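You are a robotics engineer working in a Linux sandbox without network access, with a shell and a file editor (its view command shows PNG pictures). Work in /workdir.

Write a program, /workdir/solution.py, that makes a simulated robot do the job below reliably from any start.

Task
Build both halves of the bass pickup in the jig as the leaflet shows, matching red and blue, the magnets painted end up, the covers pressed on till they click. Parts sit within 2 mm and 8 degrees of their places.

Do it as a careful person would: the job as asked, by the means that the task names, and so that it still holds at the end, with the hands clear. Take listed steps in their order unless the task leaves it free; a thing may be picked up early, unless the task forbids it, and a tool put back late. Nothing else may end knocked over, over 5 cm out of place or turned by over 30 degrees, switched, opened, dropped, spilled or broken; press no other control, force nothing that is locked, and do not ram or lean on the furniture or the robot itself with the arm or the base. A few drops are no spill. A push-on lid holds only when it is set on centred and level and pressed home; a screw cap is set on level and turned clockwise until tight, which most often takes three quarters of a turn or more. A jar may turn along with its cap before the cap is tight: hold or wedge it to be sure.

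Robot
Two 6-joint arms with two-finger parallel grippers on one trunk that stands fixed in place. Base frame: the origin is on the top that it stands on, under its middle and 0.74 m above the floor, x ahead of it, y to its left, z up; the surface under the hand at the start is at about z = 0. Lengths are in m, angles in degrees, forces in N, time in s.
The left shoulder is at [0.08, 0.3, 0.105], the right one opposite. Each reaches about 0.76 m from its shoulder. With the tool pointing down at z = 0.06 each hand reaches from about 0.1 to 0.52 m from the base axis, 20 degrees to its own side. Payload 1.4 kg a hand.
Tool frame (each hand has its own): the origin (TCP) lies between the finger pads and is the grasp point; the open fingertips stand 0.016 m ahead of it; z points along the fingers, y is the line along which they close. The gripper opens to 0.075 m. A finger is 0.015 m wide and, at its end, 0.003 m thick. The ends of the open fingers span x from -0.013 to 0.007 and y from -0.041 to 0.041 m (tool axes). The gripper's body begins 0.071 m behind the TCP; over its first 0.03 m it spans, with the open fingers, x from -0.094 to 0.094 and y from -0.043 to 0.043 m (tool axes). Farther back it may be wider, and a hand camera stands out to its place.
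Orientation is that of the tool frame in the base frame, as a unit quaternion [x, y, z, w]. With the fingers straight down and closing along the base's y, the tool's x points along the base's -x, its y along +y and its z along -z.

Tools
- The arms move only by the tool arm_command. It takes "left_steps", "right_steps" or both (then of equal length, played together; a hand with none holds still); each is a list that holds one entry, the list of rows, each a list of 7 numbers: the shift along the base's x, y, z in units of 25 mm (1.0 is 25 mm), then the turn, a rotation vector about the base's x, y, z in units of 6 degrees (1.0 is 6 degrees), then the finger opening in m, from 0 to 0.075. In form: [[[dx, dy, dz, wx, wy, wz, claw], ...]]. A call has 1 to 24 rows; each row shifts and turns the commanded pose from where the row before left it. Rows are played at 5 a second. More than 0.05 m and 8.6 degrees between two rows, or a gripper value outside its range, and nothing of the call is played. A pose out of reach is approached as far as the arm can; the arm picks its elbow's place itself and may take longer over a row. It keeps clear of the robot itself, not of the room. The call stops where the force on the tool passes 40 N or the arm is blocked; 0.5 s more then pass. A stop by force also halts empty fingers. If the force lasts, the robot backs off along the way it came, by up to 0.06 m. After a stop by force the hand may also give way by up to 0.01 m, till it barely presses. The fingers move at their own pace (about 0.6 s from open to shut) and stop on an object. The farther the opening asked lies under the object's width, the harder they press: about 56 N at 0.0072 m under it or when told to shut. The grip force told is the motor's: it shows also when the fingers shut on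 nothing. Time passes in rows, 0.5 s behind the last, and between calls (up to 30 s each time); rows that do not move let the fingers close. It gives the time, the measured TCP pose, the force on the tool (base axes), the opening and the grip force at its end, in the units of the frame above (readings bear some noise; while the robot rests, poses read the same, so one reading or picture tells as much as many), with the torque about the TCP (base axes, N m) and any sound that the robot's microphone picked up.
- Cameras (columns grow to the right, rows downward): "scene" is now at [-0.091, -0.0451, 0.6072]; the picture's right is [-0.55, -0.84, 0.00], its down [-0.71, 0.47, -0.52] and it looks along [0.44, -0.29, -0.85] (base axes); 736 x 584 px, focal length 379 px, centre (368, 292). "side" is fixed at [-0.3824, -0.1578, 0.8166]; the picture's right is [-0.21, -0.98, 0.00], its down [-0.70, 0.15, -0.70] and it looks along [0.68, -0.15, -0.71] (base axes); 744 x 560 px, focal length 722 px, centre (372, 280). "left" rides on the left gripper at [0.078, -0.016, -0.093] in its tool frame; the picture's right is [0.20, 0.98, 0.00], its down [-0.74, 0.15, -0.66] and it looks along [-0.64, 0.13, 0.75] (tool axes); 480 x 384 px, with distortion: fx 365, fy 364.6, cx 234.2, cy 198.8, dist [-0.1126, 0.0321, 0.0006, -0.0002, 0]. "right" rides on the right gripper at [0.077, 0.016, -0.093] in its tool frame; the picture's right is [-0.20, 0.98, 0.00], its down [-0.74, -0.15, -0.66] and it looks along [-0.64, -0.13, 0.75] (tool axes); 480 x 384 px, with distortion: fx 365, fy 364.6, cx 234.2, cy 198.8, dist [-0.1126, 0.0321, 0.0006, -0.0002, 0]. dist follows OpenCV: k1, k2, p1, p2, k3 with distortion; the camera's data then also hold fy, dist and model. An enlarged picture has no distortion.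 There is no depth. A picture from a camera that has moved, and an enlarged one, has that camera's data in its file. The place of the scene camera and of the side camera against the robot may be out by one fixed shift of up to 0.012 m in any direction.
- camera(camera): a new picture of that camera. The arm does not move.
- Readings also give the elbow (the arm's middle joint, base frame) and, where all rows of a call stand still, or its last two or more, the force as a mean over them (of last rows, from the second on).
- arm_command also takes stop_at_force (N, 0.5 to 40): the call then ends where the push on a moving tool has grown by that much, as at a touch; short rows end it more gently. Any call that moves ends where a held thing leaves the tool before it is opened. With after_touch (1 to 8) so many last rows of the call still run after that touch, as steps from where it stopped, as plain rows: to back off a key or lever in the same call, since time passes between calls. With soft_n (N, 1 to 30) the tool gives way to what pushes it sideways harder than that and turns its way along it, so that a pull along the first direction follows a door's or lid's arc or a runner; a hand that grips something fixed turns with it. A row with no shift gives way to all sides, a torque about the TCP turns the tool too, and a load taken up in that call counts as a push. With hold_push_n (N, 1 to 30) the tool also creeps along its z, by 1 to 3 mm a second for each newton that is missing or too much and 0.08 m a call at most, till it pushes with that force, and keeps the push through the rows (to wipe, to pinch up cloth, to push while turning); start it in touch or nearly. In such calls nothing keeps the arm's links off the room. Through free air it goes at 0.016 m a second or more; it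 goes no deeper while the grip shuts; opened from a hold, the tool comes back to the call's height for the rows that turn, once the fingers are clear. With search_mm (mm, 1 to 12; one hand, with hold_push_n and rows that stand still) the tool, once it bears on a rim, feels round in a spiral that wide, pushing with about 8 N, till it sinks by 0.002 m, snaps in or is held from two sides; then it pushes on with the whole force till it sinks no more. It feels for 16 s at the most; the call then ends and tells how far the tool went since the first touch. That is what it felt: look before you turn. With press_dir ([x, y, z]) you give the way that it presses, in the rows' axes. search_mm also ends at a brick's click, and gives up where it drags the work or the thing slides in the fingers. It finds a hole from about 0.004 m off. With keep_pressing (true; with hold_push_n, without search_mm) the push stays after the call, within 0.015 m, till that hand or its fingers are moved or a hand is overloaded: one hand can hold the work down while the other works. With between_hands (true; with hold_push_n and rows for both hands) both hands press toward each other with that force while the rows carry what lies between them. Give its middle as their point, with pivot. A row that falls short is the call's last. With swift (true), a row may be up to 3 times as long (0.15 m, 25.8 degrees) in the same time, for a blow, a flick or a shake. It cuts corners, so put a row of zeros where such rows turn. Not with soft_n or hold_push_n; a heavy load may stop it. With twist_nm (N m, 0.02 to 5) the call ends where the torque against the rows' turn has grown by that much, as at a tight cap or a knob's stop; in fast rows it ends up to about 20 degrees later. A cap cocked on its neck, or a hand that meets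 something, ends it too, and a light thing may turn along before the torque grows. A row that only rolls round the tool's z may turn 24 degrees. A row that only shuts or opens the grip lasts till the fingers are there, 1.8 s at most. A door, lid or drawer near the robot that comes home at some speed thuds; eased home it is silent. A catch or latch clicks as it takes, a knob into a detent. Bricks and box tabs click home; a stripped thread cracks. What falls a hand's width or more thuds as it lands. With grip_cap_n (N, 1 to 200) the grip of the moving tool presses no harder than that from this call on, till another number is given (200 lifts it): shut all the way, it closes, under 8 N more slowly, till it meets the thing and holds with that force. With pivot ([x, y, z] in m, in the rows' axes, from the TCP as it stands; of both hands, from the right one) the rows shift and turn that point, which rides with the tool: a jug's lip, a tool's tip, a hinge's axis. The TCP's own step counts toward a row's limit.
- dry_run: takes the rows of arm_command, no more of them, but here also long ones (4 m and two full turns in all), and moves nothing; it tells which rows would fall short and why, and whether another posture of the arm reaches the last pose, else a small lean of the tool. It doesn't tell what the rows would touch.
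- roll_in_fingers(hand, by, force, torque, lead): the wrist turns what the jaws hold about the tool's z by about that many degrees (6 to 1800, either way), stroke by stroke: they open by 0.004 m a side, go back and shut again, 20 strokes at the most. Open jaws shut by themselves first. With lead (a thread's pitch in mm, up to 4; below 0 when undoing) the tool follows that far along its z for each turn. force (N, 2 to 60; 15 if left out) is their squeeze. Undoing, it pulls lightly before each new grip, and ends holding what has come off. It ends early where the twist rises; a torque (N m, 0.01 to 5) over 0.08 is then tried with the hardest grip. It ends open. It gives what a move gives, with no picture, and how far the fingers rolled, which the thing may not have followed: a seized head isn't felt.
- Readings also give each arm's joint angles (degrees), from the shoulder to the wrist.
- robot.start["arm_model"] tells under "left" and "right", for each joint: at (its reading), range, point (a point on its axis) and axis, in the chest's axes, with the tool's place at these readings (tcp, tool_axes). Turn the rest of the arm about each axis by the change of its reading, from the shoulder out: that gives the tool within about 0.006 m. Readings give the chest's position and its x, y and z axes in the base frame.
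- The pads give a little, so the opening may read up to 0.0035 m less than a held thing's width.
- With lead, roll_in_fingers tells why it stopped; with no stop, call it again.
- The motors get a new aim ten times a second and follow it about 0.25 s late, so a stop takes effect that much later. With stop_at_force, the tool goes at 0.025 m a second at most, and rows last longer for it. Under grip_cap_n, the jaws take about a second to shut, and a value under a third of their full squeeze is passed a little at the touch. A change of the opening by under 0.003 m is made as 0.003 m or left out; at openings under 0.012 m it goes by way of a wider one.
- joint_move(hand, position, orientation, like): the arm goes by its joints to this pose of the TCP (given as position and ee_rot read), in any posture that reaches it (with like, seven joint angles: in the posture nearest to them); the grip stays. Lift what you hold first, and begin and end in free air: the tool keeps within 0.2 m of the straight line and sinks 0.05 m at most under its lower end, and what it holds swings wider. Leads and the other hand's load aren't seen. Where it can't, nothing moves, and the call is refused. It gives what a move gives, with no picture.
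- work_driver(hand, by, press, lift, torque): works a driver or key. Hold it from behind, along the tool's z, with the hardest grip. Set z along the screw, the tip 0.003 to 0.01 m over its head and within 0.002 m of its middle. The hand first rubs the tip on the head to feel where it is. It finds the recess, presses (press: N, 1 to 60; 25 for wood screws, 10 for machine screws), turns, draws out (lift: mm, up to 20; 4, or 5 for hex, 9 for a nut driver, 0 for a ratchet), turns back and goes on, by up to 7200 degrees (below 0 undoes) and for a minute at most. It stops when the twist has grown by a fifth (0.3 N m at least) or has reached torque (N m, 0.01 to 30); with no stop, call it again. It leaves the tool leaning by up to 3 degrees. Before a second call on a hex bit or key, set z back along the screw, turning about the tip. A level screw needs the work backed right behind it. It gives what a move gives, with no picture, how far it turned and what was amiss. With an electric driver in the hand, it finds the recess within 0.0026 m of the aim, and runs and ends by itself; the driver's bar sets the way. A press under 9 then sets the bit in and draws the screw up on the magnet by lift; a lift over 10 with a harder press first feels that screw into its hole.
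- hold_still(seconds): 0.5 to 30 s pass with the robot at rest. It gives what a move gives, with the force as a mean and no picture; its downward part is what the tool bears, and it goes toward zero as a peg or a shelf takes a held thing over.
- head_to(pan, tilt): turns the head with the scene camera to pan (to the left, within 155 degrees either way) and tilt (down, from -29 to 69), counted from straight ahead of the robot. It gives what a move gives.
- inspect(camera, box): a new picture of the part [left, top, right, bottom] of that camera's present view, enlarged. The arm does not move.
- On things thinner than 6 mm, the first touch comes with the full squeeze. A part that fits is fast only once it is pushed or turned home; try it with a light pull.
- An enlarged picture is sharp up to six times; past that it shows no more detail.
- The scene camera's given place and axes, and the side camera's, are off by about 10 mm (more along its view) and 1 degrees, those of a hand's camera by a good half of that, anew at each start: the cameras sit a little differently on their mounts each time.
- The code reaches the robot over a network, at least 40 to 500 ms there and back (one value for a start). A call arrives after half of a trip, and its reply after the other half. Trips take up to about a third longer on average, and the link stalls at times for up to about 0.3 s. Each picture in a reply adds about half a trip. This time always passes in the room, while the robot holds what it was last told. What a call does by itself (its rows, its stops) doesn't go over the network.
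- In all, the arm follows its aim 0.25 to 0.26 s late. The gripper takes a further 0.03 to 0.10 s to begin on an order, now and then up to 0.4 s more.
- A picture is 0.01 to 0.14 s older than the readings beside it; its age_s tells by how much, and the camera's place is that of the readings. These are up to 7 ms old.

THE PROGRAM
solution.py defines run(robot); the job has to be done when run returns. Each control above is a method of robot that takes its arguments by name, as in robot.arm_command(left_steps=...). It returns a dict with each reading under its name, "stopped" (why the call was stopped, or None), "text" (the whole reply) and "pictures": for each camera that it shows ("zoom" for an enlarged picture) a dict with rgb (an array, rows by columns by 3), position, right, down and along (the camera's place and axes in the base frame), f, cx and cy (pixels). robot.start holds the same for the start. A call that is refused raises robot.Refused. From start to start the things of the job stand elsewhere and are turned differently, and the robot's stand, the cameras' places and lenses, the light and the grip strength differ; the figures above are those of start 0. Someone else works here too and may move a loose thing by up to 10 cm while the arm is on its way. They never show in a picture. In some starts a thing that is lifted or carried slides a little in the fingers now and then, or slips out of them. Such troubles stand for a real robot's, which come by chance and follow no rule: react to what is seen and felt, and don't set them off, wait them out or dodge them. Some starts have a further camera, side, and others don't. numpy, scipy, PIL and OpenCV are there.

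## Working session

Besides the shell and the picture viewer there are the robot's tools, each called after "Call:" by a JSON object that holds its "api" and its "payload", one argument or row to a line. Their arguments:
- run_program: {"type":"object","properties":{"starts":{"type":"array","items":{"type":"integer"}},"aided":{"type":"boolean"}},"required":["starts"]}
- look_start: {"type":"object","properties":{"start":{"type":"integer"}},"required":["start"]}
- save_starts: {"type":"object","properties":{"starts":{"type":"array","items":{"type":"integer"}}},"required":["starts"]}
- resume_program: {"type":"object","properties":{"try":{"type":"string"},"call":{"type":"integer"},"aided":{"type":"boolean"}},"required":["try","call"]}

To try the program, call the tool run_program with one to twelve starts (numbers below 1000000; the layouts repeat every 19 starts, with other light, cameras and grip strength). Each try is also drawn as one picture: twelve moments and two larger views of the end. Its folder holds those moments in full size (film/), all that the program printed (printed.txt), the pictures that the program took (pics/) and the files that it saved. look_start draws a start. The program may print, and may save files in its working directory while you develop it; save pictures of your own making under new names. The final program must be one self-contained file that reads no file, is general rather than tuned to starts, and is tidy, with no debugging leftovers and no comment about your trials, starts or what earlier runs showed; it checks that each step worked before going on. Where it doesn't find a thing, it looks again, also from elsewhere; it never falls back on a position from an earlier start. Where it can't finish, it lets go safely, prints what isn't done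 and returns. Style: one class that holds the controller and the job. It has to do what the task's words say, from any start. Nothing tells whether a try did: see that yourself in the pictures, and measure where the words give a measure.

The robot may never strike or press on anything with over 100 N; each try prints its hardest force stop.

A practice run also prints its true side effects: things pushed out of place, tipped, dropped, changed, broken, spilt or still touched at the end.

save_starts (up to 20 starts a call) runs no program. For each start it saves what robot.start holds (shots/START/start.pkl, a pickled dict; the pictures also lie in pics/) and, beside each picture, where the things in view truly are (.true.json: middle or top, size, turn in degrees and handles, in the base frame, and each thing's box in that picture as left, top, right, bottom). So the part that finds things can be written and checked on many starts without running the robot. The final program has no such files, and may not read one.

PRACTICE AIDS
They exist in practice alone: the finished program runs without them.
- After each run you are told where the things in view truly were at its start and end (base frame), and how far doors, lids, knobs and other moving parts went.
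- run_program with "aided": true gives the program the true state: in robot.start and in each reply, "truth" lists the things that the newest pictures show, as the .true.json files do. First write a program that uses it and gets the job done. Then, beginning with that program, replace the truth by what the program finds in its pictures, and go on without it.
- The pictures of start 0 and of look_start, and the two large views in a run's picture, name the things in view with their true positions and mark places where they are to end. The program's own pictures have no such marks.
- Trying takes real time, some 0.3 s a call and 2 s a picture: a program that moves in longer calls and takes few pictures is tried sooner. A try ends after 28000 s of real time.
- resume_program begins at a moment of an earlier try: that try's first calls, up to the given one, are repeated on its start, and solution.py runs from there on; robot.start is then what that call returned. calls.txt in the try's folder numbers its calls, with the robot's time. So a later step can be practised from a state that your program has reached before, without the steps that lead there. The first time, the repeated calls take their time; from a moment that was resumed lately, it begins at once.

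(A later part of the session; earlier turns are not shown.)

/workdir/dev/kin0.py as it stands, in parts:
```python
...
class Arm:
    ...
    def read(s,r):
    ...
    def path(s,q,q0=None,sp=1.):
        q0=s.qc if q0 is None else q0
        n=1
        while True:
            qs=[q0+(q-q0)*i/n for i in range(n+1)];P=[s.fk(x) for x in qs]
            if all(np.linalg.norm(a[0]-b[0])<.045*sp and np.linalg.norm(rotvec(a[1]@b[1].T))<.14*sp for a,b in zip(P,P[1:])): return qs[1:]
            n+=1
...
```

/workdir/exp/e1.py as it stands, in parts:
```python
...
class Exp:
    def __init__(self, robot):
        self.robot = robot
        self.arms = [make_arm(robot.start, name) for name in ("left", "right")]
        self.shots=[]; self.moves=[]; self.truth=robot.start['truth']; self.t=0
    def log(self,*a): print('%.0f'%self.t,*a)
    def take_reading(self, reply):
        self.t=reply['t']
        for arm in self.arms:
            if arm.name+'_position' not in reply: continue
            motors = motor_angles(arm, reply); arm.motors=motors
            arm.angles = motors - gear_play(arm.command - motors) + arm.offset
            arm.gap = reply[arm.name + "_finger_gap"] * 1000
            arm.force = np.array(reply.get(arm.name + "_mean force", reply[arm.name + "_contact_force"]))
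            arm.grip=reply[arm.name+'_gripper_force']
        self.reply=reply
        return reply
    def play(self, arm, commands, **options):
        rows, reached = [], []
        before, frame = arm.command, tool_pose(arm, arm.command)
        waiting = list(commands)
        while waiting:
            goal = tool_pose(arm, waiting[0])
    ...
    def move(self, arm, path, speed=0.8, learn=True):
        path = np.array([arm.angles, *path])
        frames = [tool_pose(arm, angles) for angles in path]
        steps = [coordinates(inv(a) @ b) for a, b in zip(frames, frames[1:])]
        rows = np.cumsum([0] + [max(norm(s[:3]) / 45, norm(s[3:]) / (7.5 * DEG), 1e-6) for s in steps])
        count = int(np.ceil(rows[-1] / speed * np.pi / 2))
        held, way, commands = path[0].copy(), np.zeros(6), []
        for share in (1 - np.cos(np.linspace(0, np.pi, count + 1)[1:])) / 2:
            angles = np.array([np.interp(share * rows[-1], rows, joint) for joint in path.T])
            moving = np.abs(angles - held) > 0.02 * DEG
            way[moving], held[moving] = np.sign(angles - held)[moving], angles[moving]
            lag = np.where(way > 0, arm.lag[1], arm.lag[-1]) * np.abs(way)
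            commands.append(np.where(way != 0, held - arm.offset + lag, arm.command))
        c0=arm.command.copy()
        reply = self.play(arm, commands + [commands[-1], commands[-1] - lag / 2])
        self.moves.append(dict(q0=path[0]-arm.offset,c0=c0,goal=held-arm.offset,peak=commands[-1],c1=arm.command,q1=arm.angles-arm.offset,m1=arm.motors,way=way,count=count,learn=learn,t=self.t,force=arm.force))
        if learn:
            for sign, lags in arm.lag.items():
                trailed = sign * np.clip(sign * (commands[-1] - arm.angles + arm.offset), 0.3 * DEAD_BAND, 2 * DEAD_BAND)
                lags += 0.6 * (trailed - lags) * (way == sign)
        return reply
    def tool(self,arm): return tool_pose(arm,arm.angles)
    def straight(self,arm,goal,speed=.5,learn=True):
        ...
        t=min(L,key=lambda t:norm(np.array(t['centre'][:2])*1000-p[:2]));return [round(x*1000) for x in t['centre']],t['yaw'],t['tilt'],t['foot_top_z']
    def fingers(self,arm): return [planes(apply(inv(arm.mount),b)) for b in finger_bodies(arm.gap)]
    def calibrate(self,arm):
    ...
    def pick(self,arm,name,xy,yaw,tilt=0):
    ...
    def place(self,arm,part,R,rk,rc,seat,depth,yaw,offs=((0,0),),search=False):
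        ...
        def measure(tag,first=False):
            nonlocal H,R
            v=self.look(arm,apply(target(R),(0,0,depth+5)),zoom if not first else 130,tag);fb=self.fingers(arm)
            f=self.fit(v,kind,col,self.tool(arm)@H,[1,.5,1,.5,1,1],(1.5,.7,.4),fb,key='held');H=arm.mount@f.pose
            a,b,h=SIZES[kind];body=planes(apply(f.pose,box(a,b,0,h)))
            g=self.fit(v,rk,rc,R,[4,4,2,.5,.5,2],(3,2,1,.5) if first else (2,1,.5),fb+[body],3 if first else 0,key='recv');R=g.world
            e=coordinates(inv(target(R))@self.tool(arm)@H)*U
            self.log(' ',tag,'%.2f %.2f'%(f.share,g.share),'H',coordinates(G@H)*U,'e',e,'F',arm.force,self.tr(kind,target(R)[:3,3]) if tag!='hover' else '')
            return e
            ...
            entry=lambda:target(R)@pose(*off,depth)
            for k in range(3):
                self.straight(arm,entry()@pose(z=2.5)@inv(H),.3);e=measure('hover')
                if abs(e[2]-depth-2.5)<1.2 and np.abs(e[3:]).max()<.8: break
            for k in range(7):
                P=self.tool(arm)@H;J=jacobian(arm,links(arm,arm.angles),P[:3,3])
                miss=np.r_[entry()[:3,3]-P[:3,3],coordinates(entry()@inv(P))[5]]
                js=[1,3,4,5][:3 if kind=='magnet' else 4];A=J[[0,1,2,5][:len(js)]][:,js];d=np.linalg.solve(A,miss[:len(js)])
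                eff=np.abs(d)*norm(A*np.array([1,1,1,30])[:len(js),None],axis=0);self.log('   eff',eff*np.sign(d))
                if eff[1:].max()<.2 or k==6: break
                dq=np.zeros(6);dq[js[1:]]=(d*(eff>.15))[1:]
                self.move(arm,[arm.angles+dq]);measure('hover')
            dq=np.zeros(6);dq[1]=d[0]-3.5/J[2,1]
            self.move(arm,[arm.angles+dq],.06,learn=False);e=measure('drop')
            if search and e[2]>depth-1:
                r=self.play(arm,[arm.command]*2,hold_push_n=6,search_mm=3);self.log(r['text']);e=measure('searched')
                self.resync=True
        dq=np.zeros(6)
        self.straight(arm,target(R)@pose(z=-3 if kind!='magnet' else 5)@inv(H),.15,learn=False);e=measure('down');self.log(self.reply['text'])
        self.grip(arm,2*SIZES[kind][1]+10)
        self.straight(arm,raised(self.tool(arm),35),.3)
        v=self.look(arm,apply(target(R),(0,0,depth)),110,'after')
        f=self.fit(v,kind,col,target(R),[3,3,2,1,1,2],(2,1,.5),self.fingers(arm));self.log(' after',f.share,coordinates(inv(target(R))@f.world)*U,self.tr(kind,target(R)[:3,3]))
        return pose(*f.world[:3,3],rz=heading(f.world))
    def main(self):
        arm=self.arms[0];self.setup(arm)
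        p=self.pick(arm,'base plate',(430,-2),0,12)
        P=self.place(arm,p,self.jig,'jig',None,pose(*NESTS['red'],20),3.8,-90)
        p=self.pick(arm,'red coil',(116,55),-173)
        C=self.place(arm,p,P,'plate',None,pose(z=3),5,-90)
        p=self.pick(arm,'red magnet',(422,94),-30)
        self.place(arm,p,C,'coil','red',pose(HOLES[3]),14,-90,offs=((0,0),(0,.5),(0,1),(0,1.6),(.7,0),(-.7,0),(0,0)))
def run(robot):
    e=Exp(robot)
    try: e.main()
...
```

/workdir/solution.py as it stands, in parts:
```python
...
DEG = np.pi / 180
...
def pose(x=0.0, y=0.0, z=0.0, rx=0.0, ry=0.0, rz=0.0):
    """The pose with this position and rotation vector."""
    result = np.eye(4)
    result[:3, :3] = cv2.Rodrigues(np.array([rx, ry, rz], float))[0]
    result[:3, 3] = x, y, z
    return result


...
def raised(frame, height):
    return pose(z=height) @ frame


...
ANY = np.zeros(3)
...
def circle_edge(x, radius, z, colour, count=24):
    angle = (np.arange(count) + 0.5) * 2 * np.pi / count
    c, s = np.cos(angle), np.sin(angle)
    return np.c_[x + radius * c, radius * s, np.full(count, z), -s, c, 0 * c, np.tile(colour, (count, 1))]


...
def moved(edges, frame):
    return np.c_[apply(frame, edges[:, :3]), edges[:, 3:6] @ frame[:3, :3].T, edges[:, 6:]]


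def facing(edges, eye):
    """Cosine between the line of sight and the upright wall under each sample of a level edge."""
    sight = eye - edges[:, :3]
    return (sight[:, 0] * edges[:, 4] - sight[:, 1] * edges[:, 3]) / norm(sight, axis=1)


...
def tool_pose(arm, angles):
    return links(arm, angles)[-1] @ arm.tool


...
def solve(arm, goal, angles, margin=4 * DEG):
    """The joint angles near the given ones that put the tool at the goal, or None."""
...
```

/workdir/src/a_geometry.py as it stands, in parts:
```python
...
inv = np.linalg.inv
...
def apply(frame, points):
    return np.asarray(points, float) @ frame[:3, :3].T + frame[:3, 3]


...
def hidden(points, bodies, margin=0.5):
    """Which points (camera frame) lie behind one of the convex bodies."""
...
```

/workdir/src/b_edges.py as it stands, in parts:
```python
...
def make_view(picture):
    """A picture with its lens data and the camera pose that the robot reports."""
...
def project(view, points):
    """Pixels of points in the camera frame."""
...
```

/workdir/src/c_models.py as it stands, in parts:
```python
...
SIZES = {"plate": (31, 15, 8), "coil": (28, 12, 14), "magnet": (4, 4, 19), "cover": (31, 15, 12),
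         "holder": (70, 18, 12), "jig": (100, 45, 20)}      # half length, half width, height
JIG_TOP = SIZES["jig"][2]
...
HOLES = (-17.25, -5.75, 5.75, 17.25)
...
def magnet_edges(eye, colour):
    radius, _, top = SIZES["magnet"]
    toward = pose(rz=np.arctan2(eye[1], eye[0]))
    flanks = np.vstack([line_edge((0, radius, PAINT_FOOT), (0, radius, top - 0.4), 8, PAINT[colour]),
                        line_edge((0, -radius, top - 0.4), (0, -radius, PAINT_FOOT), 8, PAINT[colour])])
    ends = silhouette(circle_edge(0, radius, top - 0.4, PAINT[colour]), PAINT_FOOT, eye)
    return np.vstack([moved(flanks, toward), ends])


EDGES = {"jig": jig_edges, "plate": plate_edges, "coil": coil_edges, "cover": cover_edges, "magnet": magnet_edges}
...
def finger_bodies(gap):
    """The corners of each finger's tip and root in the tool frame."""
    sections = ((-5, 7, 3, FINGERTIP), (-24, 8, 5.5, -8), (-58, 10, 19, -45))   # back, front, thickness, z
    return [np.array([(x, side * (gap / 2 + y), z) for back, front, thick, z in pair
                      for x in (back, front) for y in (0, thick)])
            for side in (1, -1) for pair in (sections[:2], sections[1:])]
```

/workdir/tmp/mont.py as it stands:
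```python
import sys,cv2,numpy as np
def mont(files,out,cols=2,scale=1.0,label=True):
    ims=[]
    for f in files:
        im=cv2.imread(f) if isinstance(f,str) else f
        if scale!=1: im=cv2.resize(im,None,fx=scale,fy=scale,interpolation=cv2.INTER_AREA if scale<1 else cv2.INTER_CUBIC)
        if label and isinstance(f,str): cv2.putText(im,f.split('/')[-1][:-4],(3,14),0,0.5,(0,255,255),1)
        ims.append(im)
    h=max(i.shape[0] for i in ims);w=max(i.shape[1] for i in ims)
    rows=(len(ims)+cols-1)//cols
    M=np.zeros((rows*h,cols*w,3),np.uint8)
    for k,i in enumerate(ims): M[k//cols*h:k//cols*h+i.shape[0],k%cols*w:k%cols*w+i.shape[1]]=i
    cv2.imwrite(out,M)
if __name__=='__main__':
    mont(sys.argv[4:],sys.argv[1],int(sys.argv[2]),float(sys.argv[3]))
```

View /workdir/tmp/a.png

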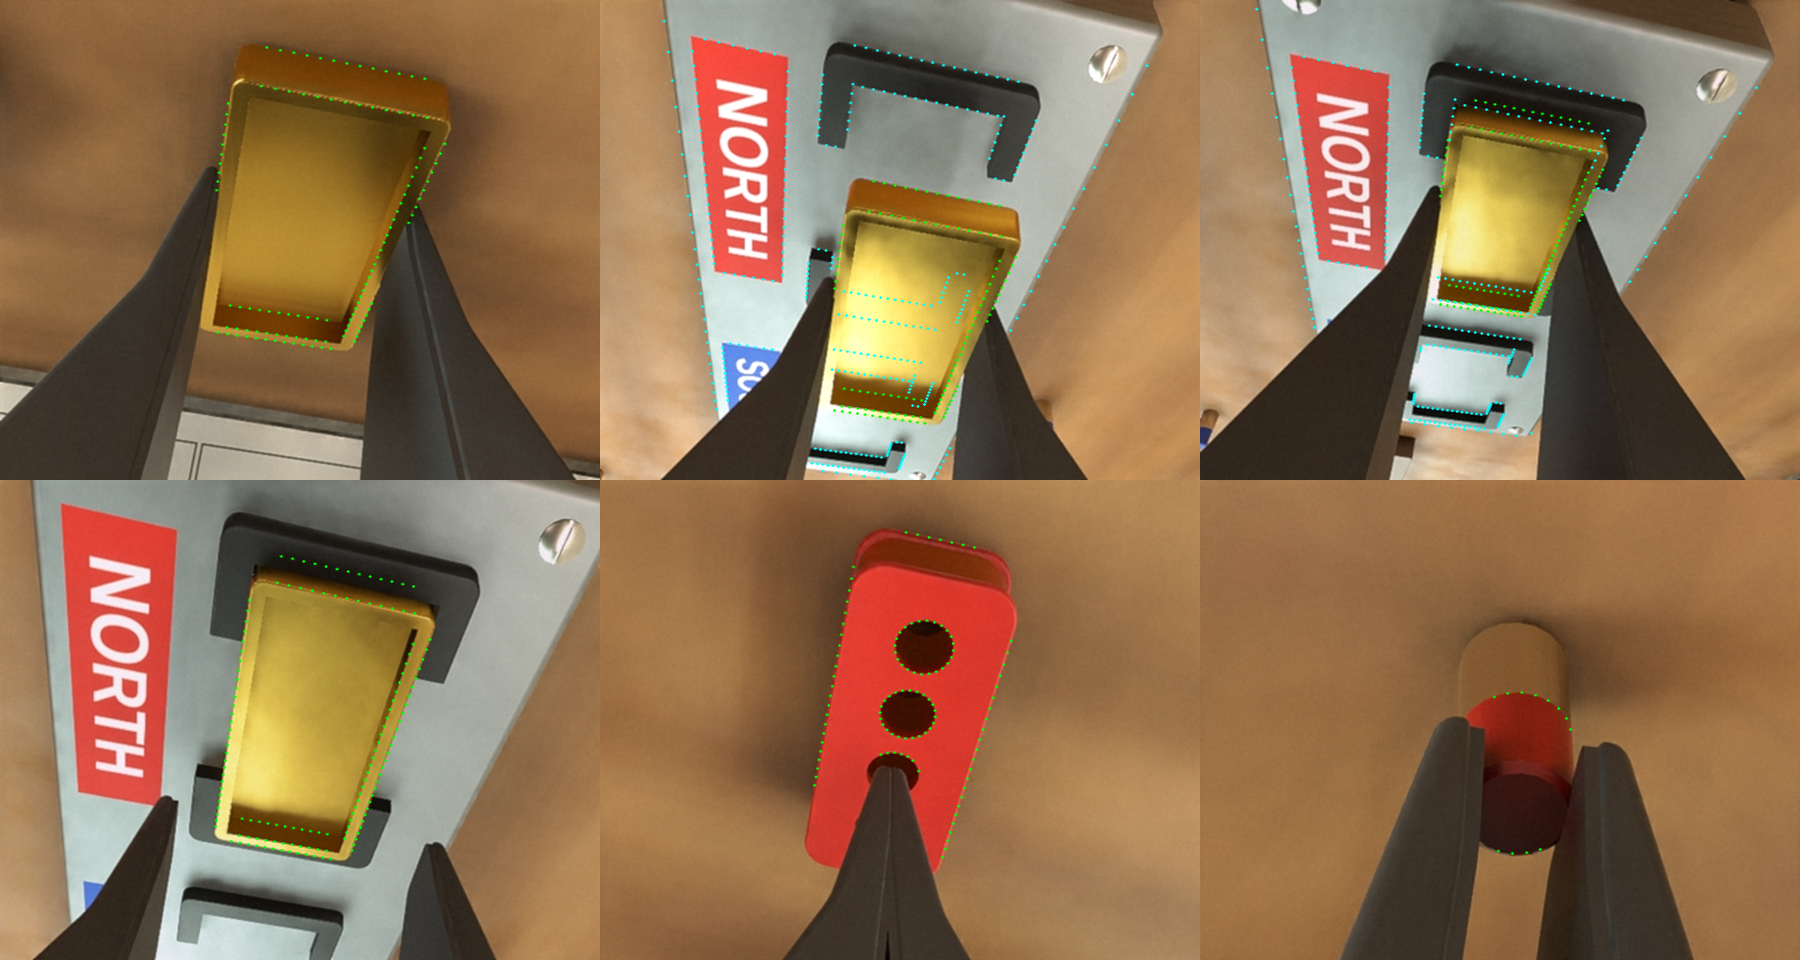

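```bash
cd /workdir && sed -i 's/"jig": (100, 45, 20)/"jig": (100, 45, 18)/' src/c_models.py && python - <<'E'
s=open('exp/e1.py').read()
s=s.replace("        self.reply=reply\n","""        self.reply=reply
        for l in reply['text'].split('\\n'):
            if not l.startswith(('t:','left_','right_','chest','head pan','left joints allow','right joints allow')): self.log('TEXT',l)
        new=set(reply)-set(self.robot.start)-self.keys
        if new: self.keys|=new;self.log('KEYS',new)
""").replace("self.t=0","self.t=0;self.keys=set()")
s=s.replace("""        for share in (1 - np.cos(np.linspace(0, np.pi, count + 1)[1:])) / 2:
""","""        left=[0.];step=.025
        while left[-1]+step<rows[-1]:
            left.append(left[-1]+step);step=min(step*2.2,speed,max((rows[-1]-left[-1])*.6,.15))
        count=len(left)
        for share in 1-np.array(left[::-1])/rows[-1]:
""")
s=s.replace("lags += 0.6 * (trailed - lags) * (way == sign)","stuck=sign*(arm.angles-path[0])<.04*DEG\n                lags += (np.where(stuck,.8,.5) * (trailed - lags)+stuck*sign*.05*DEG) * (way == sign)")
s=s.replace("finger_bodies(arm.gap)]","finger_bodies(arm.gap+2*(arm.opening==0))]")
s=s.replace("(116,55),-173)","(116,55),7)").replace("NESTS['red'],20)","NESTS['red'],18)").replace(";self.log(self.reply['text'])","").replace("self.log(r['text']);","")
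s=s.replace("""            if search and e[2]>depth-1:""","""            if search:""").replace("""                self.resync=True
""","""                self.play(arm,[solve(arm,raised(tool_pose(arm,arm.command),h),arm.command) for h in (5,10,15,20,25,30,35)]);measure('up');self.resync(arm);measure('synced')
""")
s=s.replace("    def tool(self,arm)","""    def resync(self,arm):
        T=tool_pose(arm,arm.motors);m=arm.motors.copy();self.log('lead before',(arm.command-m)/DEG)
        r=self.robot.joint_move(hand=arm.name,position=(T[:3,3]/1000).tolist(),orientation=Rotation.from_matrix(T[:3,:3]).as_quat().tolist(),like=np.insert(m/DEG,2,0).tolist())
        arm.command=m;self.take_reading(r);self.log('moved by',(arm.motors-m)/DEG)
    def tool(self,arm)""")
s=s.replace("""offs=((0,0),(0,.5),(0,1),(0,1.6),(.7,0),(-.7,0),(0,0)))""","""offs=((0,0),(0,.5),(0,1),(0,1.6),(.7,0),(-.7,0),(0,0)))
        p=self.pick(arm,'red magnet',(315,345),10)
        self.place(arm,p,C,'coil','red',pose(HOLES[2]),14,-90,offs=((0,1.5),(1.5,0),(-1,-1),(0,0)),search=True)""")
s=s.replace("self.log('   eff',eff*np.sign(d))","ef=eff*np.sign(d)").replace("            dq=np.zeros(6);dq[1]=d[0]","            self.log('OFF',off,'nudges',k,'eff',ef)\n            dq=np.zeros(6);dq[1]=d[0]").replace("eff[1:].max()<.2 or k==6","eff[1:].max()<.2 or k==6 or search")
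s=s.replace("            self.log(' ',tag,","            if tag!='hover': self.log(' ',tag,")
open('exp/e1.py','w').write(s)
s=open('src/c_models.py').read()
s=s.replace("""    return np.vstack([moved(flanks, toward), ends])""","""    foot = circle_edge(0, radius, 0.4, ANY)
    return np.vstack([moved(flanks, toward), ends, foot[facing(foot, eye) > 0]])""")
open('src/c_models.py','w').write(s)
E
cat src/[a-d]_*.py exp/e1.py > solution.py && python -c "import solution"
```

```text
(no output)
```

Call:
{"api": "run_program", "payload": {
  "starts": [15],
  "aided": true
}}

```text
start 15: the program ran to its end; ended at 395 s after 250 calls; force stops 0; side effects: none; picture: runs/010_start15/film.png
truly, at the start (base frame, m): base plate middle [0.43, -0.002, 0.004], turned 179.0 degrees; red coil middle [0.116, 0.055, 0.007], turned -173.0 degrees; red magnet middle [0.339, 0.431, 0.009], turned 79.0 degrees; red magnet middle [0.315, 0.345, 0.009], turned 68.0 degrees; red magnet middle [0.171, 0.275, 0.009], turned 54.0 degrees; red magnet middle [0.422, 0.094, 0.009], turned -175.0 degrees; base plate middle [0.366, -0.229, 0.004], turned -54.0 degrees; blue coil middle [0.116, -0.13, 0.007], turned 60.0 degrees; blue magnet middle [0.358, 0.029, 0.009], turned 124.0 degrees; blue magnet middle [0.164, -0.09, 0.009], turned -49.0 degrees; blue magnet middle [0.249, -0.177, 0.015], turned -95.0 degrees; blue magnet middle [0.175, -0.126, 0.009], turned 157.0 degrees; pickup cover middle [0.33, 0.231, 0.006], turned -65.0 degrees; pickup cover middle [0.424, -0.081, 0.006], turned 135.0 degrees; magnet holder middle [0.242, 0.295, 0.006], turned -90.0 degrees; magnet holder middle [0.25, -0.16, 0.006], turned -95.0 degrees
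truly, at the end (base frame, m): base plate middle [0.286, 0.128, 0.022], turned 90.0 degrees; red coil middle [0.286, 0.129, 0.028], turned 90.0 degrees; red magnet middle [0.339, 0.431, 0.009], turned 79.0 degrees; red magnet middle [0.284, 0.128, 0.044], turned -35.0 degrees; red magnet middle [0.171, 0.275, 0.009], turned 54.0 degrees; red magnet middle [0.121, 0.125, 0.004], turned -180.0 degrees; base plate middle [0.366, -0.229, 0.004], turned -54.0 degrees; blue coil middle [0.116, -0.13, 0.007], turned 60.0 degrees; blue magnet middle [0.358, 0.029, 0.009], turned 124.0 degrees; blue magnet middle [0.164, -0.09, 0.009], turned -49.0 degrees; blue magnet middle [0.249, -0.177, 0.015], turned -95.0 degrees; blue magnet middle [0.175, -0.126, 0.009], turned 157.0 degrees; pickup cover middle [0.33, 0.231, 0.006], turned -65.0 degrees; pickup cover middle [0.424, -0.081, 0.006], turned 135.0 degrees; magnet holder middle [0.242, 0.295, 0.006], turned -90.0 degrees; magnet holder middle [0.25, -0.16, 0.006], turned -95.0 degrees
```

```bash
cd /workdir && cat runs/010_start15/printed.txt | cut -c1-260 | grep -v '^ *$' | tr -s ' '
```

```text
4 KEYS {"left joints allow a turn about the tool's z of"}
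4 fingers 0.9230769230769231 [ 3.83 -4.38 5.46 0.15 0.14 -0.37]
4 jig 0.9946949602122016 [278.19 77.89 2.01 -1.58 -0.26 -92.23]
4 cal [-0. 0.14 0.1 -0.18 1.4 0.04] [282.55 82.87] -92.20643087105267 0.10289731496575633
9 jig 0.992619926199262 [285.03 81.5 0.83 0.03 -0.1 -92.37]
9 cal [ 0. 0.28 0.02 -0.19 1.33 2.04] [283.09 80.82] -90.2937730473785 0.5775780426971063
15 base plate far 0.9495798319327731 [ 3.53 0.2 0.39 -0.02 -0.76 0.55]
18 near 12 0.97 [432.4 -2.16 0.28 -0.13 -0.31 -0.5 ] err [-0.38 0.64 0.62 -0.11 0.26 0.02]
21 near 0 0.94 [432.17 -1.73 0.44 -0.16 -0.41 -0.51] err [ 0.39 0.03 1.29 -0.1 0.39 -0. ]
23 near 0 0.95 [432.15 -1.58 0.47 -0.13 -0.44 -0.52] err [ 0.41 0.64 1.74 -0.36 0.3 0.02]
26 KEYS {'right_mean force', 'left_mean force'}
26 grip 29.1 31.2 [ 1.11 -1.07 -0.31]
26 gripped 0.87 [-0.17 -0.16 2.04 -0.38 -0.07 -0.02]
34 above 0.89 0.95 H [ 0.62 0.03 1.21 -0.7 -0.74 -0.06] e [ 1.55 1.48 28.17 0.08 -1.38 -0.24] F [-0.4 -0.7 -1. ] ([287, 127, 51], 90.0, 1, [0.046, 0.055])
51 OFF (0, 0) nudges 6 eff [ 3.9 -0. 0.05 0. ]
54 drop 0.88 0.89 H [ 1.34 0.16 0.82 -0.39 -0.37 -0.19] e [ 0.83 -0.14 1.92 -0.38 0.52 -0.09] F [-0.2 -0.9 1.8] ([286, 128, 25], 90.0, 1, [0.021, 0.029])
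56 down 0.83 0.78 H [ 1.28 0.07 1.23 -0.4 0.43 0.06] e [ 1.57 0.56 -0.29 0.51 0.59 0.17] F [ 0.4 -0.8 0.6] ([286, 128, 22], 90.0, 1, [0.018, 0.027])
60 after 0.5684931506849316 [ 6.78 1.7 -7.94 0.06 -4.69 -0.02] ([286, 128, 22], 90.0, 0, [0.018, 0.026])
66 red coil far 0.9871794871794872 [ 1.6 -2.88 1.1 -0.08 0.29 -0.1 ]
70 near 12 1.0 [117.07 53.06 0.75 -0.94 -0.53 6.75] err [-0.67 -1.59 0.04 -0.88 0.57 -0.16]
72 near 0 1.0 [117.54 53. 0.83 -1.3 -0.57 7.01] err [-0.04 -1.02 -0.49 -0.12 -0.07 -0.09]
75 grip 23.7 25.8 [ 0.29 -0.96 0.82]
75 gripped 0.96 [ 0.01 -0.2 -0.42 -0.59 0.15 0.33]
84 above 0.97 0.87 H [ 0.06 -0.15 -0.49 -0.51 0.18 0.34] e [ 3.07 -1. 29.13 0.4 1.1 0.34] F [-0.7 0.3 -0.3] ([288, 121, 46], 90.0, 1, [0.038, 0.053])
106 OFF (0, 0) nudges 6 eff [12.53 -9.32 -1.1 -0.13]
110 drop 0.90 0.97 H [ 0.97 -0.22 -0.35 -0.72 -4.62 0.22] e [-4.39 -3.74 18.19 -1.25 -1.34 0.19] F [-1.8 -0.6 17.6] ([287, 126, 30], 90.0, 5, [0.021, 0.04])
112 down 0.90 0.96 H [ 1.86 -0.2 -0.57 -1.15 -7.21 0.17] e [-3.03 -3.41 16.71 0.33 -2.33 0.14] F [-0.4 -0.4 20.4] ([287, 126, 30], 90.0, 5, [0.021, 0.04])
117 after 0.1794871794871795 [-1.33 -0. 2.22 -0.74 0.03 0.42] ([287, 126, 31], 90.0, 5, [0.021, 0.04])
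122 red magnet far 0.9230769230769231 [ 0.61 2.47 -4.91 0.16 -0.51 -0. ]
125 near 12 0.63 [426.76 94.58 -5.57 0.04 0.49 -30. ] err [6.33 0.38 9.46 0.31 1.01 0.69]
127 near 0 0.67 [425.71 95.35 -3.89 0.55 -0.48 -30. ] err [-3.17 -1.09 5.2 0.18 -0.03 0.05]
130 near 0 0.69 [425.72 93.91 -4.99 0.07 0.59 -30. ] err [4.96 1.37 6.51 0.01 1.6 0.2 ]
132 grip 6.7 44.3 [ 2.7 -1.46 0.18]
132 gripped 0.67 [ 5.36 0.4 7.41 -0.28 -0.6 0.07]
140 above 0.76 0.87 H [ 5.56 0.36 7.07 -0.41 -0.7 0.07] e [ 4.68 2.45 18.74 0.31 1.29 -0.2 ] F [ 0.5 -0.8 0.2] ([289, 109, 57], 125.0, 2, [0.047, 0.066])
159 OFF (0, 0) nudges 6 eff [1.6 0.17 0. ]
161 drop 0.81 0.89 H [ 5.98 0.46 6.37 -0.67 0.72 0.07] e [-1.16 -0.64 9.56 -0.78 2.34 0.14] F [0.4 0.2 3. ] ([286, 115, 48], 126.0, 6, [0.038, 0.058])
171 OFF (0, 0.5) nudges 4 eff [ 2.51 0.13 -0.09]
174 drop 0.70 0.90 H [ 6.16 0.55 5.98 -0.49 1.07 0.06] e [-1.24 -0.1 9.24 -0.71 0.72 -0.03] F [-0.6 0.2 3.3] ([286, 116, 48], 126.0, 8, [0.038, 0.058])
186 OFF (0, 1) nudges 5 eff [ 4.05 -0.07 -0.04]
189 drop 0.67 0.88 H [ 6.4 0.6 5.73 -0.89 0.84 0.07] e [-0.99 0.38 8.83 -1.23 0.59 0.04] F [-1.6 0.7 1.6] ([287, 116, 48], 126.0, 8, [0.038, 0.058])
203 OFF (0, 1.6) nudges 6 eff [ 3.34 -1.28 0.12]
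205 drop 0.70 0.90 H [ 6.28 0.56 5.96 -0.72 0.78 0.07] e [-1.85 -0.18 9.08 -1.15 1.15 0.03] F [-0.8 0.2 1.4] ([286, 117, 48], 127.0, 7, [0.038, 0.058])
219 OFF (0.7, 0) nudges 6 eff [ 2.03 -0.13 -0.12]
222 drop 0.80 0.91 H [ 6.19 0.55 6.02 -0.7 1.01 0.07] e [-0.8 -0.89 9.37 -0.98 1.32 -0.07] F [0.3 0.4 1.7] ([286, 115, 48], 127.0, 8, [0.038, 0.058])
226 OFF (-0.7, 0) nudges 1 eff [ 1.79 -0.05 -0.04]
229 drop 0.70 0.91 H [ 6.45 0.53 5.71 -0.77 0.82 0.07] e [-1.96 -0.83 9.02 -0.99 0.76 0.12] F [-0.2 0.4 4. ] ([286, 117, 48], 127.0, 8, [0.038, 0.058])
233 OFF (0, 0) nudges 1 eff [ 3.02 0.19 -0.19]
236 drop 0.75 0.91 H [ 6.29 0.52 5.8 -0.7 1.2 0.06] e [-1.2 -0.48 8.98 -0.7 1.92 -0.08] F [-0.1 -0.2 1.7] ([286, 116, 48], 127.0, 7, [0.038, 0.058])
238 down 0.75 0.91 H [ 6.14 0.5 6.04 -0.71 1.14 0.06] e [-1.37 -0.36 9.7 0.19 -0.27 -0.16] F [0.7 0.6 3. ] ([286, 116, 48], 127.0, 9, [0.038, 0.058])
242 after 0.09615384615384616 [-0.51 0.37 0.03 0.17 -0.18 0. ] ([285, 130, 39], 178.0, 105, [0.032, 0.046])
249 red magnet far 0.9607843137254902 [ 0.09 4.75 -4.65 0.75 -0.58 -0. ]
252 near 12 0.84 [313.74 349.7 -3.99 1.1 -0.98 10. ] err [-0.75 1.96 3.24 -0.02 0.38 -0.17]
255 near 0 0.8 [314.16 349.03 -4.02 1.1 -0.81 10. ] err [-0.24 1.66 -1.01 -0.11 -0.13 -0.19]
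257 near 0 0.82 [314.3 348.64 -3.99 1.14 -0.78 10. ] err [-0.43 -0.54 0.66 -0.13 0. -0.08]
259 grip 6.4 47.2 [-0.41 0.13 0.23]
259 gripped 0.65 [-0.83 0.19 1.59 -0.05 0.96 -0. ]
269 above 0.65 0.65 H [-0.14 0.21 0.46 0.12 -0.28 -0.01] e [ 8.07 4.84 23.17 0.31 -2.12 0.23] F [ 0. 0.2 -0.6] ([291, 117, 56], -32.0, 2, [0.046, 0.065])
276 OFF (0, 1.5) nudges 0 eff [ 2.85 -1.24 -0.33]
279 drop 0.54 0.85 H [-0.36 0.27 0.8 -0.27 1.78 -0. ] e [-1.5 0.54 11.98 -0.5 0.68 0.4 ] F [-1.3 0.5 3.9] ([286, 126, 44], -32.0, 2, [0.035, 0.054])
297 TEXT the left tool went since the first touch: [-0.0005, -0.0009, -0.0002]
297 KEYS {'the left tool went since the first touch'}
297 searched 0.62 0.48 H [-0.35 0.28 0.87 -0.43 1.66 -0. ] e [ 0.18 0.17 12.66 0.47 1.12 -0.38] F [-0.39 0.11 6.82] ([286, 126, 44], -33.0, 1, [0.035, 0.054])
300 up 0.58 1.00 H [-0.46 0.14 0.93 -0.47 1.9 -0. ] e [-6.99 -7.07 21.78 -3.02 3.17 -0.33] F [ 0.1 1.4 -1. ] ([279, 131, 53], -33.0, 3, [0.043, 0.063])
300 lead before [-0.99 -0.39 -4.59 3.78 -0.99 -0.87]
301 moved by [-0.1 0.04 0.03 0.12 0.06 -0.07]
301 synced 0.58 1.00 H [-0.42 0.16 0.84 -0.4 2.08 -0. ] e [-6.71 -7.11 21.8 -3.38 3.44 -0.07] F [ 0.9 -0.3 -0.4] ([279, 131, 53], -33.0, 3, [0.044, 0.063])
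306 OFF (1.5, 0) nudges 0 eff [ 3.36 -2.41 0.04]
309 drop 0.42 1.00 H [ 0.24 0.28 -0.07 -0.64 0.19 0. ] e [-0.35 -2.02 12.69 -0.97 0.12 -0.13] F [-1.6 2.1 -1.9] ([283, 125, 45], -33.0, 1, [0.036, 0.054])
328 TEXT the left tool went since the first touch: [0.0, -0.0001, -0.0001]
328 searched 0.50 1.00 H [ 0.03 0.24 0.31 -0.67 0.82 0. ] e [-0.88 -1.97 12.88 -0.59 1.53 0.23] F [-0.31 -0.1 6.8 ] ([284, 125, 44], -33.0, 1, [0.035, 0.054])
330 up 0.68 1.00 H [ 0.26 0.31 -0.15 -0.79 0.04 0.01] e [-4.56 -5.44 28.88 -2.55 2.6 0.23] F [-0.7 1.1 -1.1] ([280, 129, 61], -33.0, 1, [0.051, 0.07])
330 lead before [-0.12 -0.16 -4.44 3.69 -0.67 -0.27]
332 moved by [ 0.01 0.01 0.02 0.1 -0. 0. ]
332 synced 0.68 1.00 H [ 0.34 0.31 -0.24 -0.71 -0.11 0.01] e [-4.42 -5.33 28.93 -2.58 2.68 0.33] F [ 1.2 -0.5 -0.7] ([280, 129, 61], -33.0, 1, [0.051, 0.07])
334 OFF (-1, -1) nudges 0 eff [ 2.88 -1.38 -1.3 ]
337 drop 0.48 0.99 H [ 0.32 0.31 -0.18 -0.91 -0.61 0.01] e [-2.53 -2.1 12.52 -1. -0.36 -0.04] F [-1. -0.5 4.2] ([283, 127, 44], -34.0, 2, [0.035, 0.054])
355 TEXT the left tool went since the first touch: [-0.0002, -0.0003, -0.0001]
355 searched 0.36 0.99 H [ 0.29 0.27 -0.04 -0.96 -0.66 0.01] e [-2.48 -2.09 12.77 -0.71 -0.28 -0.14] F [-0.41 -0.19 6.87] ([284, 127, 44], -34.0, 2, [0.035, 0.054])
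358 up 0.68 1.00 H [ 0.13 0.24 0.17 -0.88 -0.26 0.01] e [-7.26 -5.73 29.2 -2.38 1.99 -0.28] F [ 0. 0.4 -2.2] ([280, 132, 60], -34.0, 1, [0.051, 0.07])
358 lead before [-0.31 -0.38 -2.54 1.95 -0.84 -0.38]
359 moved by [ 0.11 -0.01 0.03 0.01 0.15 -0.02]
359 synced 0.69 1.00 H [ 0.19 0.28 0.05 -0.67 -0.3 0.01] e [-7.1 -5.53 29.26 -2.2 2.37 -0.38] F [-0.5 -0.6 0.1] ([280, 131, 60], -34.0, 1, [0.051, 0.07])
362 OFF (0, 0) nudges 0 eff [ 3.16 -0.85 1.42]
364 drop 0.54 1.00 H [-0.21 0.2 0.73 -0.58 0.94 0. ] e [-0.3 -1.95 13.49 -0.47 1.2 -0.07] F [-0.6 0.3 3.5] ([284, 124, 44], -34.0, 2, [0.035, 0.054])
383 TEXT the left tool went since the first touch: [0.0002, -0.0002, -0.0001]
383 searched 0.42 0.98 H [-0.37 0.23 0.96 -0.59 1.44 0. ] e [ 0.25 -0.87 12.5 0.25 1.45 0.2 ] F [-0.49 0.03 6.88] ([285, 124, 44], -35.0, 3, [0.034, 0.053])
386 up 0.69 0.23 H [ 0.31 0.29 -0.18 -0.43 0.05 0.01] e [-2.45 -0.31 27.38 -0.73 1.2 -0.08] F [-1.4 -0.5 -1.9] ([281, 128, 62], -35.0, 1, [0.052, 0.071])
386 lead before [ 0.31 -0.54 -2.06 1.84 -0.62 0.76]
387 moved by [ 0.07 0.02 -0. 0.09 0.08 0.08]
387 synced 0.69 1.00 H [ 0.42 0.32 -0.27 -0.57 -0.13 0.01] e [-3.17 -3.59 29.74 -1.11 1.68 -0.29] F [-0.1 0.2 -0.4] ([282, 128, 62], -35.0, 1, [0.052, 0.071])
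390 down 0.46 0.99 H [ 0.18 0.27 0.2 -0.65 0.44 0. ] e [-3.53 -2.39 12.78 -0.8 1.23 -0.04] F [ 0.4 -1.8 8.4] ([283, 128, 44], -35.0, 2, [0.035, 0.054])
394 after 0.3333333333333333 [-1.72 -0.76 1. -1.07 -0.38 0. ] ([284, 128, 44], -35.0, 0, [0.035, 0.054])
```

```bash
cd /workdir && cat >> dev/tools.py <<'E'
def show(s,scale=1.0,crop=None,fits=None):
    v=make_view(s['pic']);v.rgb=s['pic']['rgb']
    im=cv2.resize(v.rgb[:,:,::-1],None,fx=scale,fy=scale,interpolation=cv2.INTER_CUBIC);al=[]
    for k,f in enumerate((s['fits'] if fits is None else fits).values()):
        P=apply(f[2],EDGES[f[0]](inv(f[2])[:3,3],f[1])[:,:3]);P=P[~hidden(P,f[4])]
        for u in project(v,P):
            cv2.circle(im,tuple(int(x) for x in ((u+.5)*scale-.5)*16),12,[(0,255,0),(255,255,0),(255,0,255),(0,255,255)][k%4],-1,cv2.LINE_AA,4)
            if k==0: al.append(u*scale)
    if crop:
        c=np.clip((np.mean(al,0) if al else np.array(im.shape[1::-1])/2)-np.array(crop)/2,0,np.array(im.shape[1::-1])-crop).astype(int);im=im[c[1]:c[1]+crop[1],c[0]:c[0]+crop[0]].copy()
    cv2.putText(im,'%.0f %s'%(s['t'],s['tag']),(3,14),0,.5,(0,255,255),1)
    return im
E
cat > tmp/t.py <<'E'
exec(open('/workdir/dev/tools.py').read())
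S,M,A=pickle.load(open('runs/010_start15/shots.pkl','rb'))
at=lambda t:min(S,key=lambda s:abs(s['t']-t))
mont([show(at(t),1.2) for t in (60,84,106)]+[show(at(t),2.4,(576,460)) for t in (257,130,259,276,279,297)],'tmp/a.png',3)
for m in M:
    if m['learn'] and m['t']<236 and (m['way']!=0).sum()<=3 and m['way'][2]==0: print('%.0f'%m['t'],m['count'],'want',(m['goal']-m['q0'])[3:5]/DEG,'got',(m['q1']-m['q0'])[3:5]/DEG,'lag',(m['peak']-m['q1'])[3:5]/DEG)
E
python tmp/t.py | tr -s ' '
```

```text
41 2 want [-0.17 0.24] got [0.11 0.35] lag [-1.37 1.01]
43 1 want [-0.12 -0.13] got [-0.25 -0.08] lag [-1.24 -1.01]
45 1 want [ 0.14 -0.1 ] got [-0.18 -0.11] lag [ 1.21 -0.97]
47 1 want [0.13 0. ] got [0.27 0.01] lag [ 1.05 -0.49]
49 1 want [-0.06 -0.06] got [-0.14 -0.07] lag [-1.22 -0.96]
51 2 want [0.23 0. ] got [ 0.09 -0.01] lag [ 1.26 -0.47]
94 4 want [-1.82 -0.22] got [-0.04 -0.02] lag [-3.66 -1.41]
96 4 want [-1.9 -0.33] got [-0. 0.03] lag [-3.92 -1.78]
99 4 want [-1.97 -0.36] got [-0.07 -0.08] lag [-3.96 -2.04]
101 4 want [-1.98 -0.37] got [-0. -0.08] lag [-4. -2.19]
104 4 want [-2. -0.31] got [-0.03 -0.02] lag [-4.03 -2.29]
106 4 want [-2.03 -0.33] got [-0.08 -0.04] lag [-4.01 -2.42]
149 2 want [-0.31 0. ] got [-0.51 -0. ] lag [-0.79 -0.45]
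151 2 want [0.2 0. ] got [ 0.21 -0.06] lag [ 1.13 -0.39]
153 1 want [-0.11 0. ] got [0.08 0. ] lag [-1.08 -0.39]
155 1 want [-0.12 -0.06] got [-0.53 -0.24] lag [-0.68 -0.92]
157 2 want [0.37 0.16] got [0.39 0.15] lag [1.11 1.01]
159 1 want [-0.07 0.09] got [-0.03 0.05] lag [-0.92 1.04]
166 2 want [-0.19 -0.25] got [ 0.01 -0.2 ] lag [-1.1 -1.05]
168 1 want [-0.16 -0.05] got [-0.22 0.01] lag [-1.05 -1.09]
170 1 want [0.06 0. ] got [0.05 0.01] lag [ 1.13 -0.59]
171 1 want [-0.12 0. ] got [-0.05 0.02] lag [-1.16 -0.6 ]
178 2 want [-0.49 0.18] got [-0.7 0.38] lag [-0.91 0.82]
180 2 want [ 0.35 -0.13] got [ 0.18 -0.05] lag [ 1.19 -1.12]
182 1 want [ 0.11 -0.08] got [ 0.01 -0.21] lag [ 1.2 -0.96]
184 1 want [0.1 0.07] got [-0.01 0.02] lag [1.34 0.97]
186 1 want [0.11 0.05] got [0.18 0. ] lag [1.29 1.05]
193 2 want [-0.47 0. ] got [-0.5 -0.04] lag [-0.98 0.43]
195 2 want [0.19 0. ] got [0.23 0.03] lag [1.21 0.4 ]
197 1 want [-0.17 0. ] got [-0.39 -0.03] lag [-0.78 0.44]
199 2 want [0.38 0.05] got [0.23 0.25] lag [1.38 0.82]
201 1 want [ 0.09 -0.16] got [ 0.02 -0.28] lag [ 1.38 -0.9 ]
203 1 want [0.09 0. ] got [ 0.33 -0.01] lag [ 1.17 -0.37]
210 2 want [-0.38 -0.05] got [-0.54 -0.13] lag [-0.72 -1. ]
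212 1 want [0.12 0.12] got [ 0.22 -0.05] lag [1.19 1.09]
214 1 want [-0.16 0.09] got [-0.1 -0.01] lag [-0.85 1.2 ]
215 1 want [0. 0.11] got [-0.01 0.34] lag [-0.44 1.01]
217 1 want [ 0. -0.07] got [ 0.02 -0.15] lag [-0.46 -0.96]
219 1 want [ 0. -0.06] got [-0. 0.01] lag [-0.46 -1.06]
226 2 want [-0.21 0.28] got [-0.22 0.28] lag [-0.96 1.12]
233 2 want [-0.26 0.22] got [-0.22 0.27] lag [-1.01 0.95]
```

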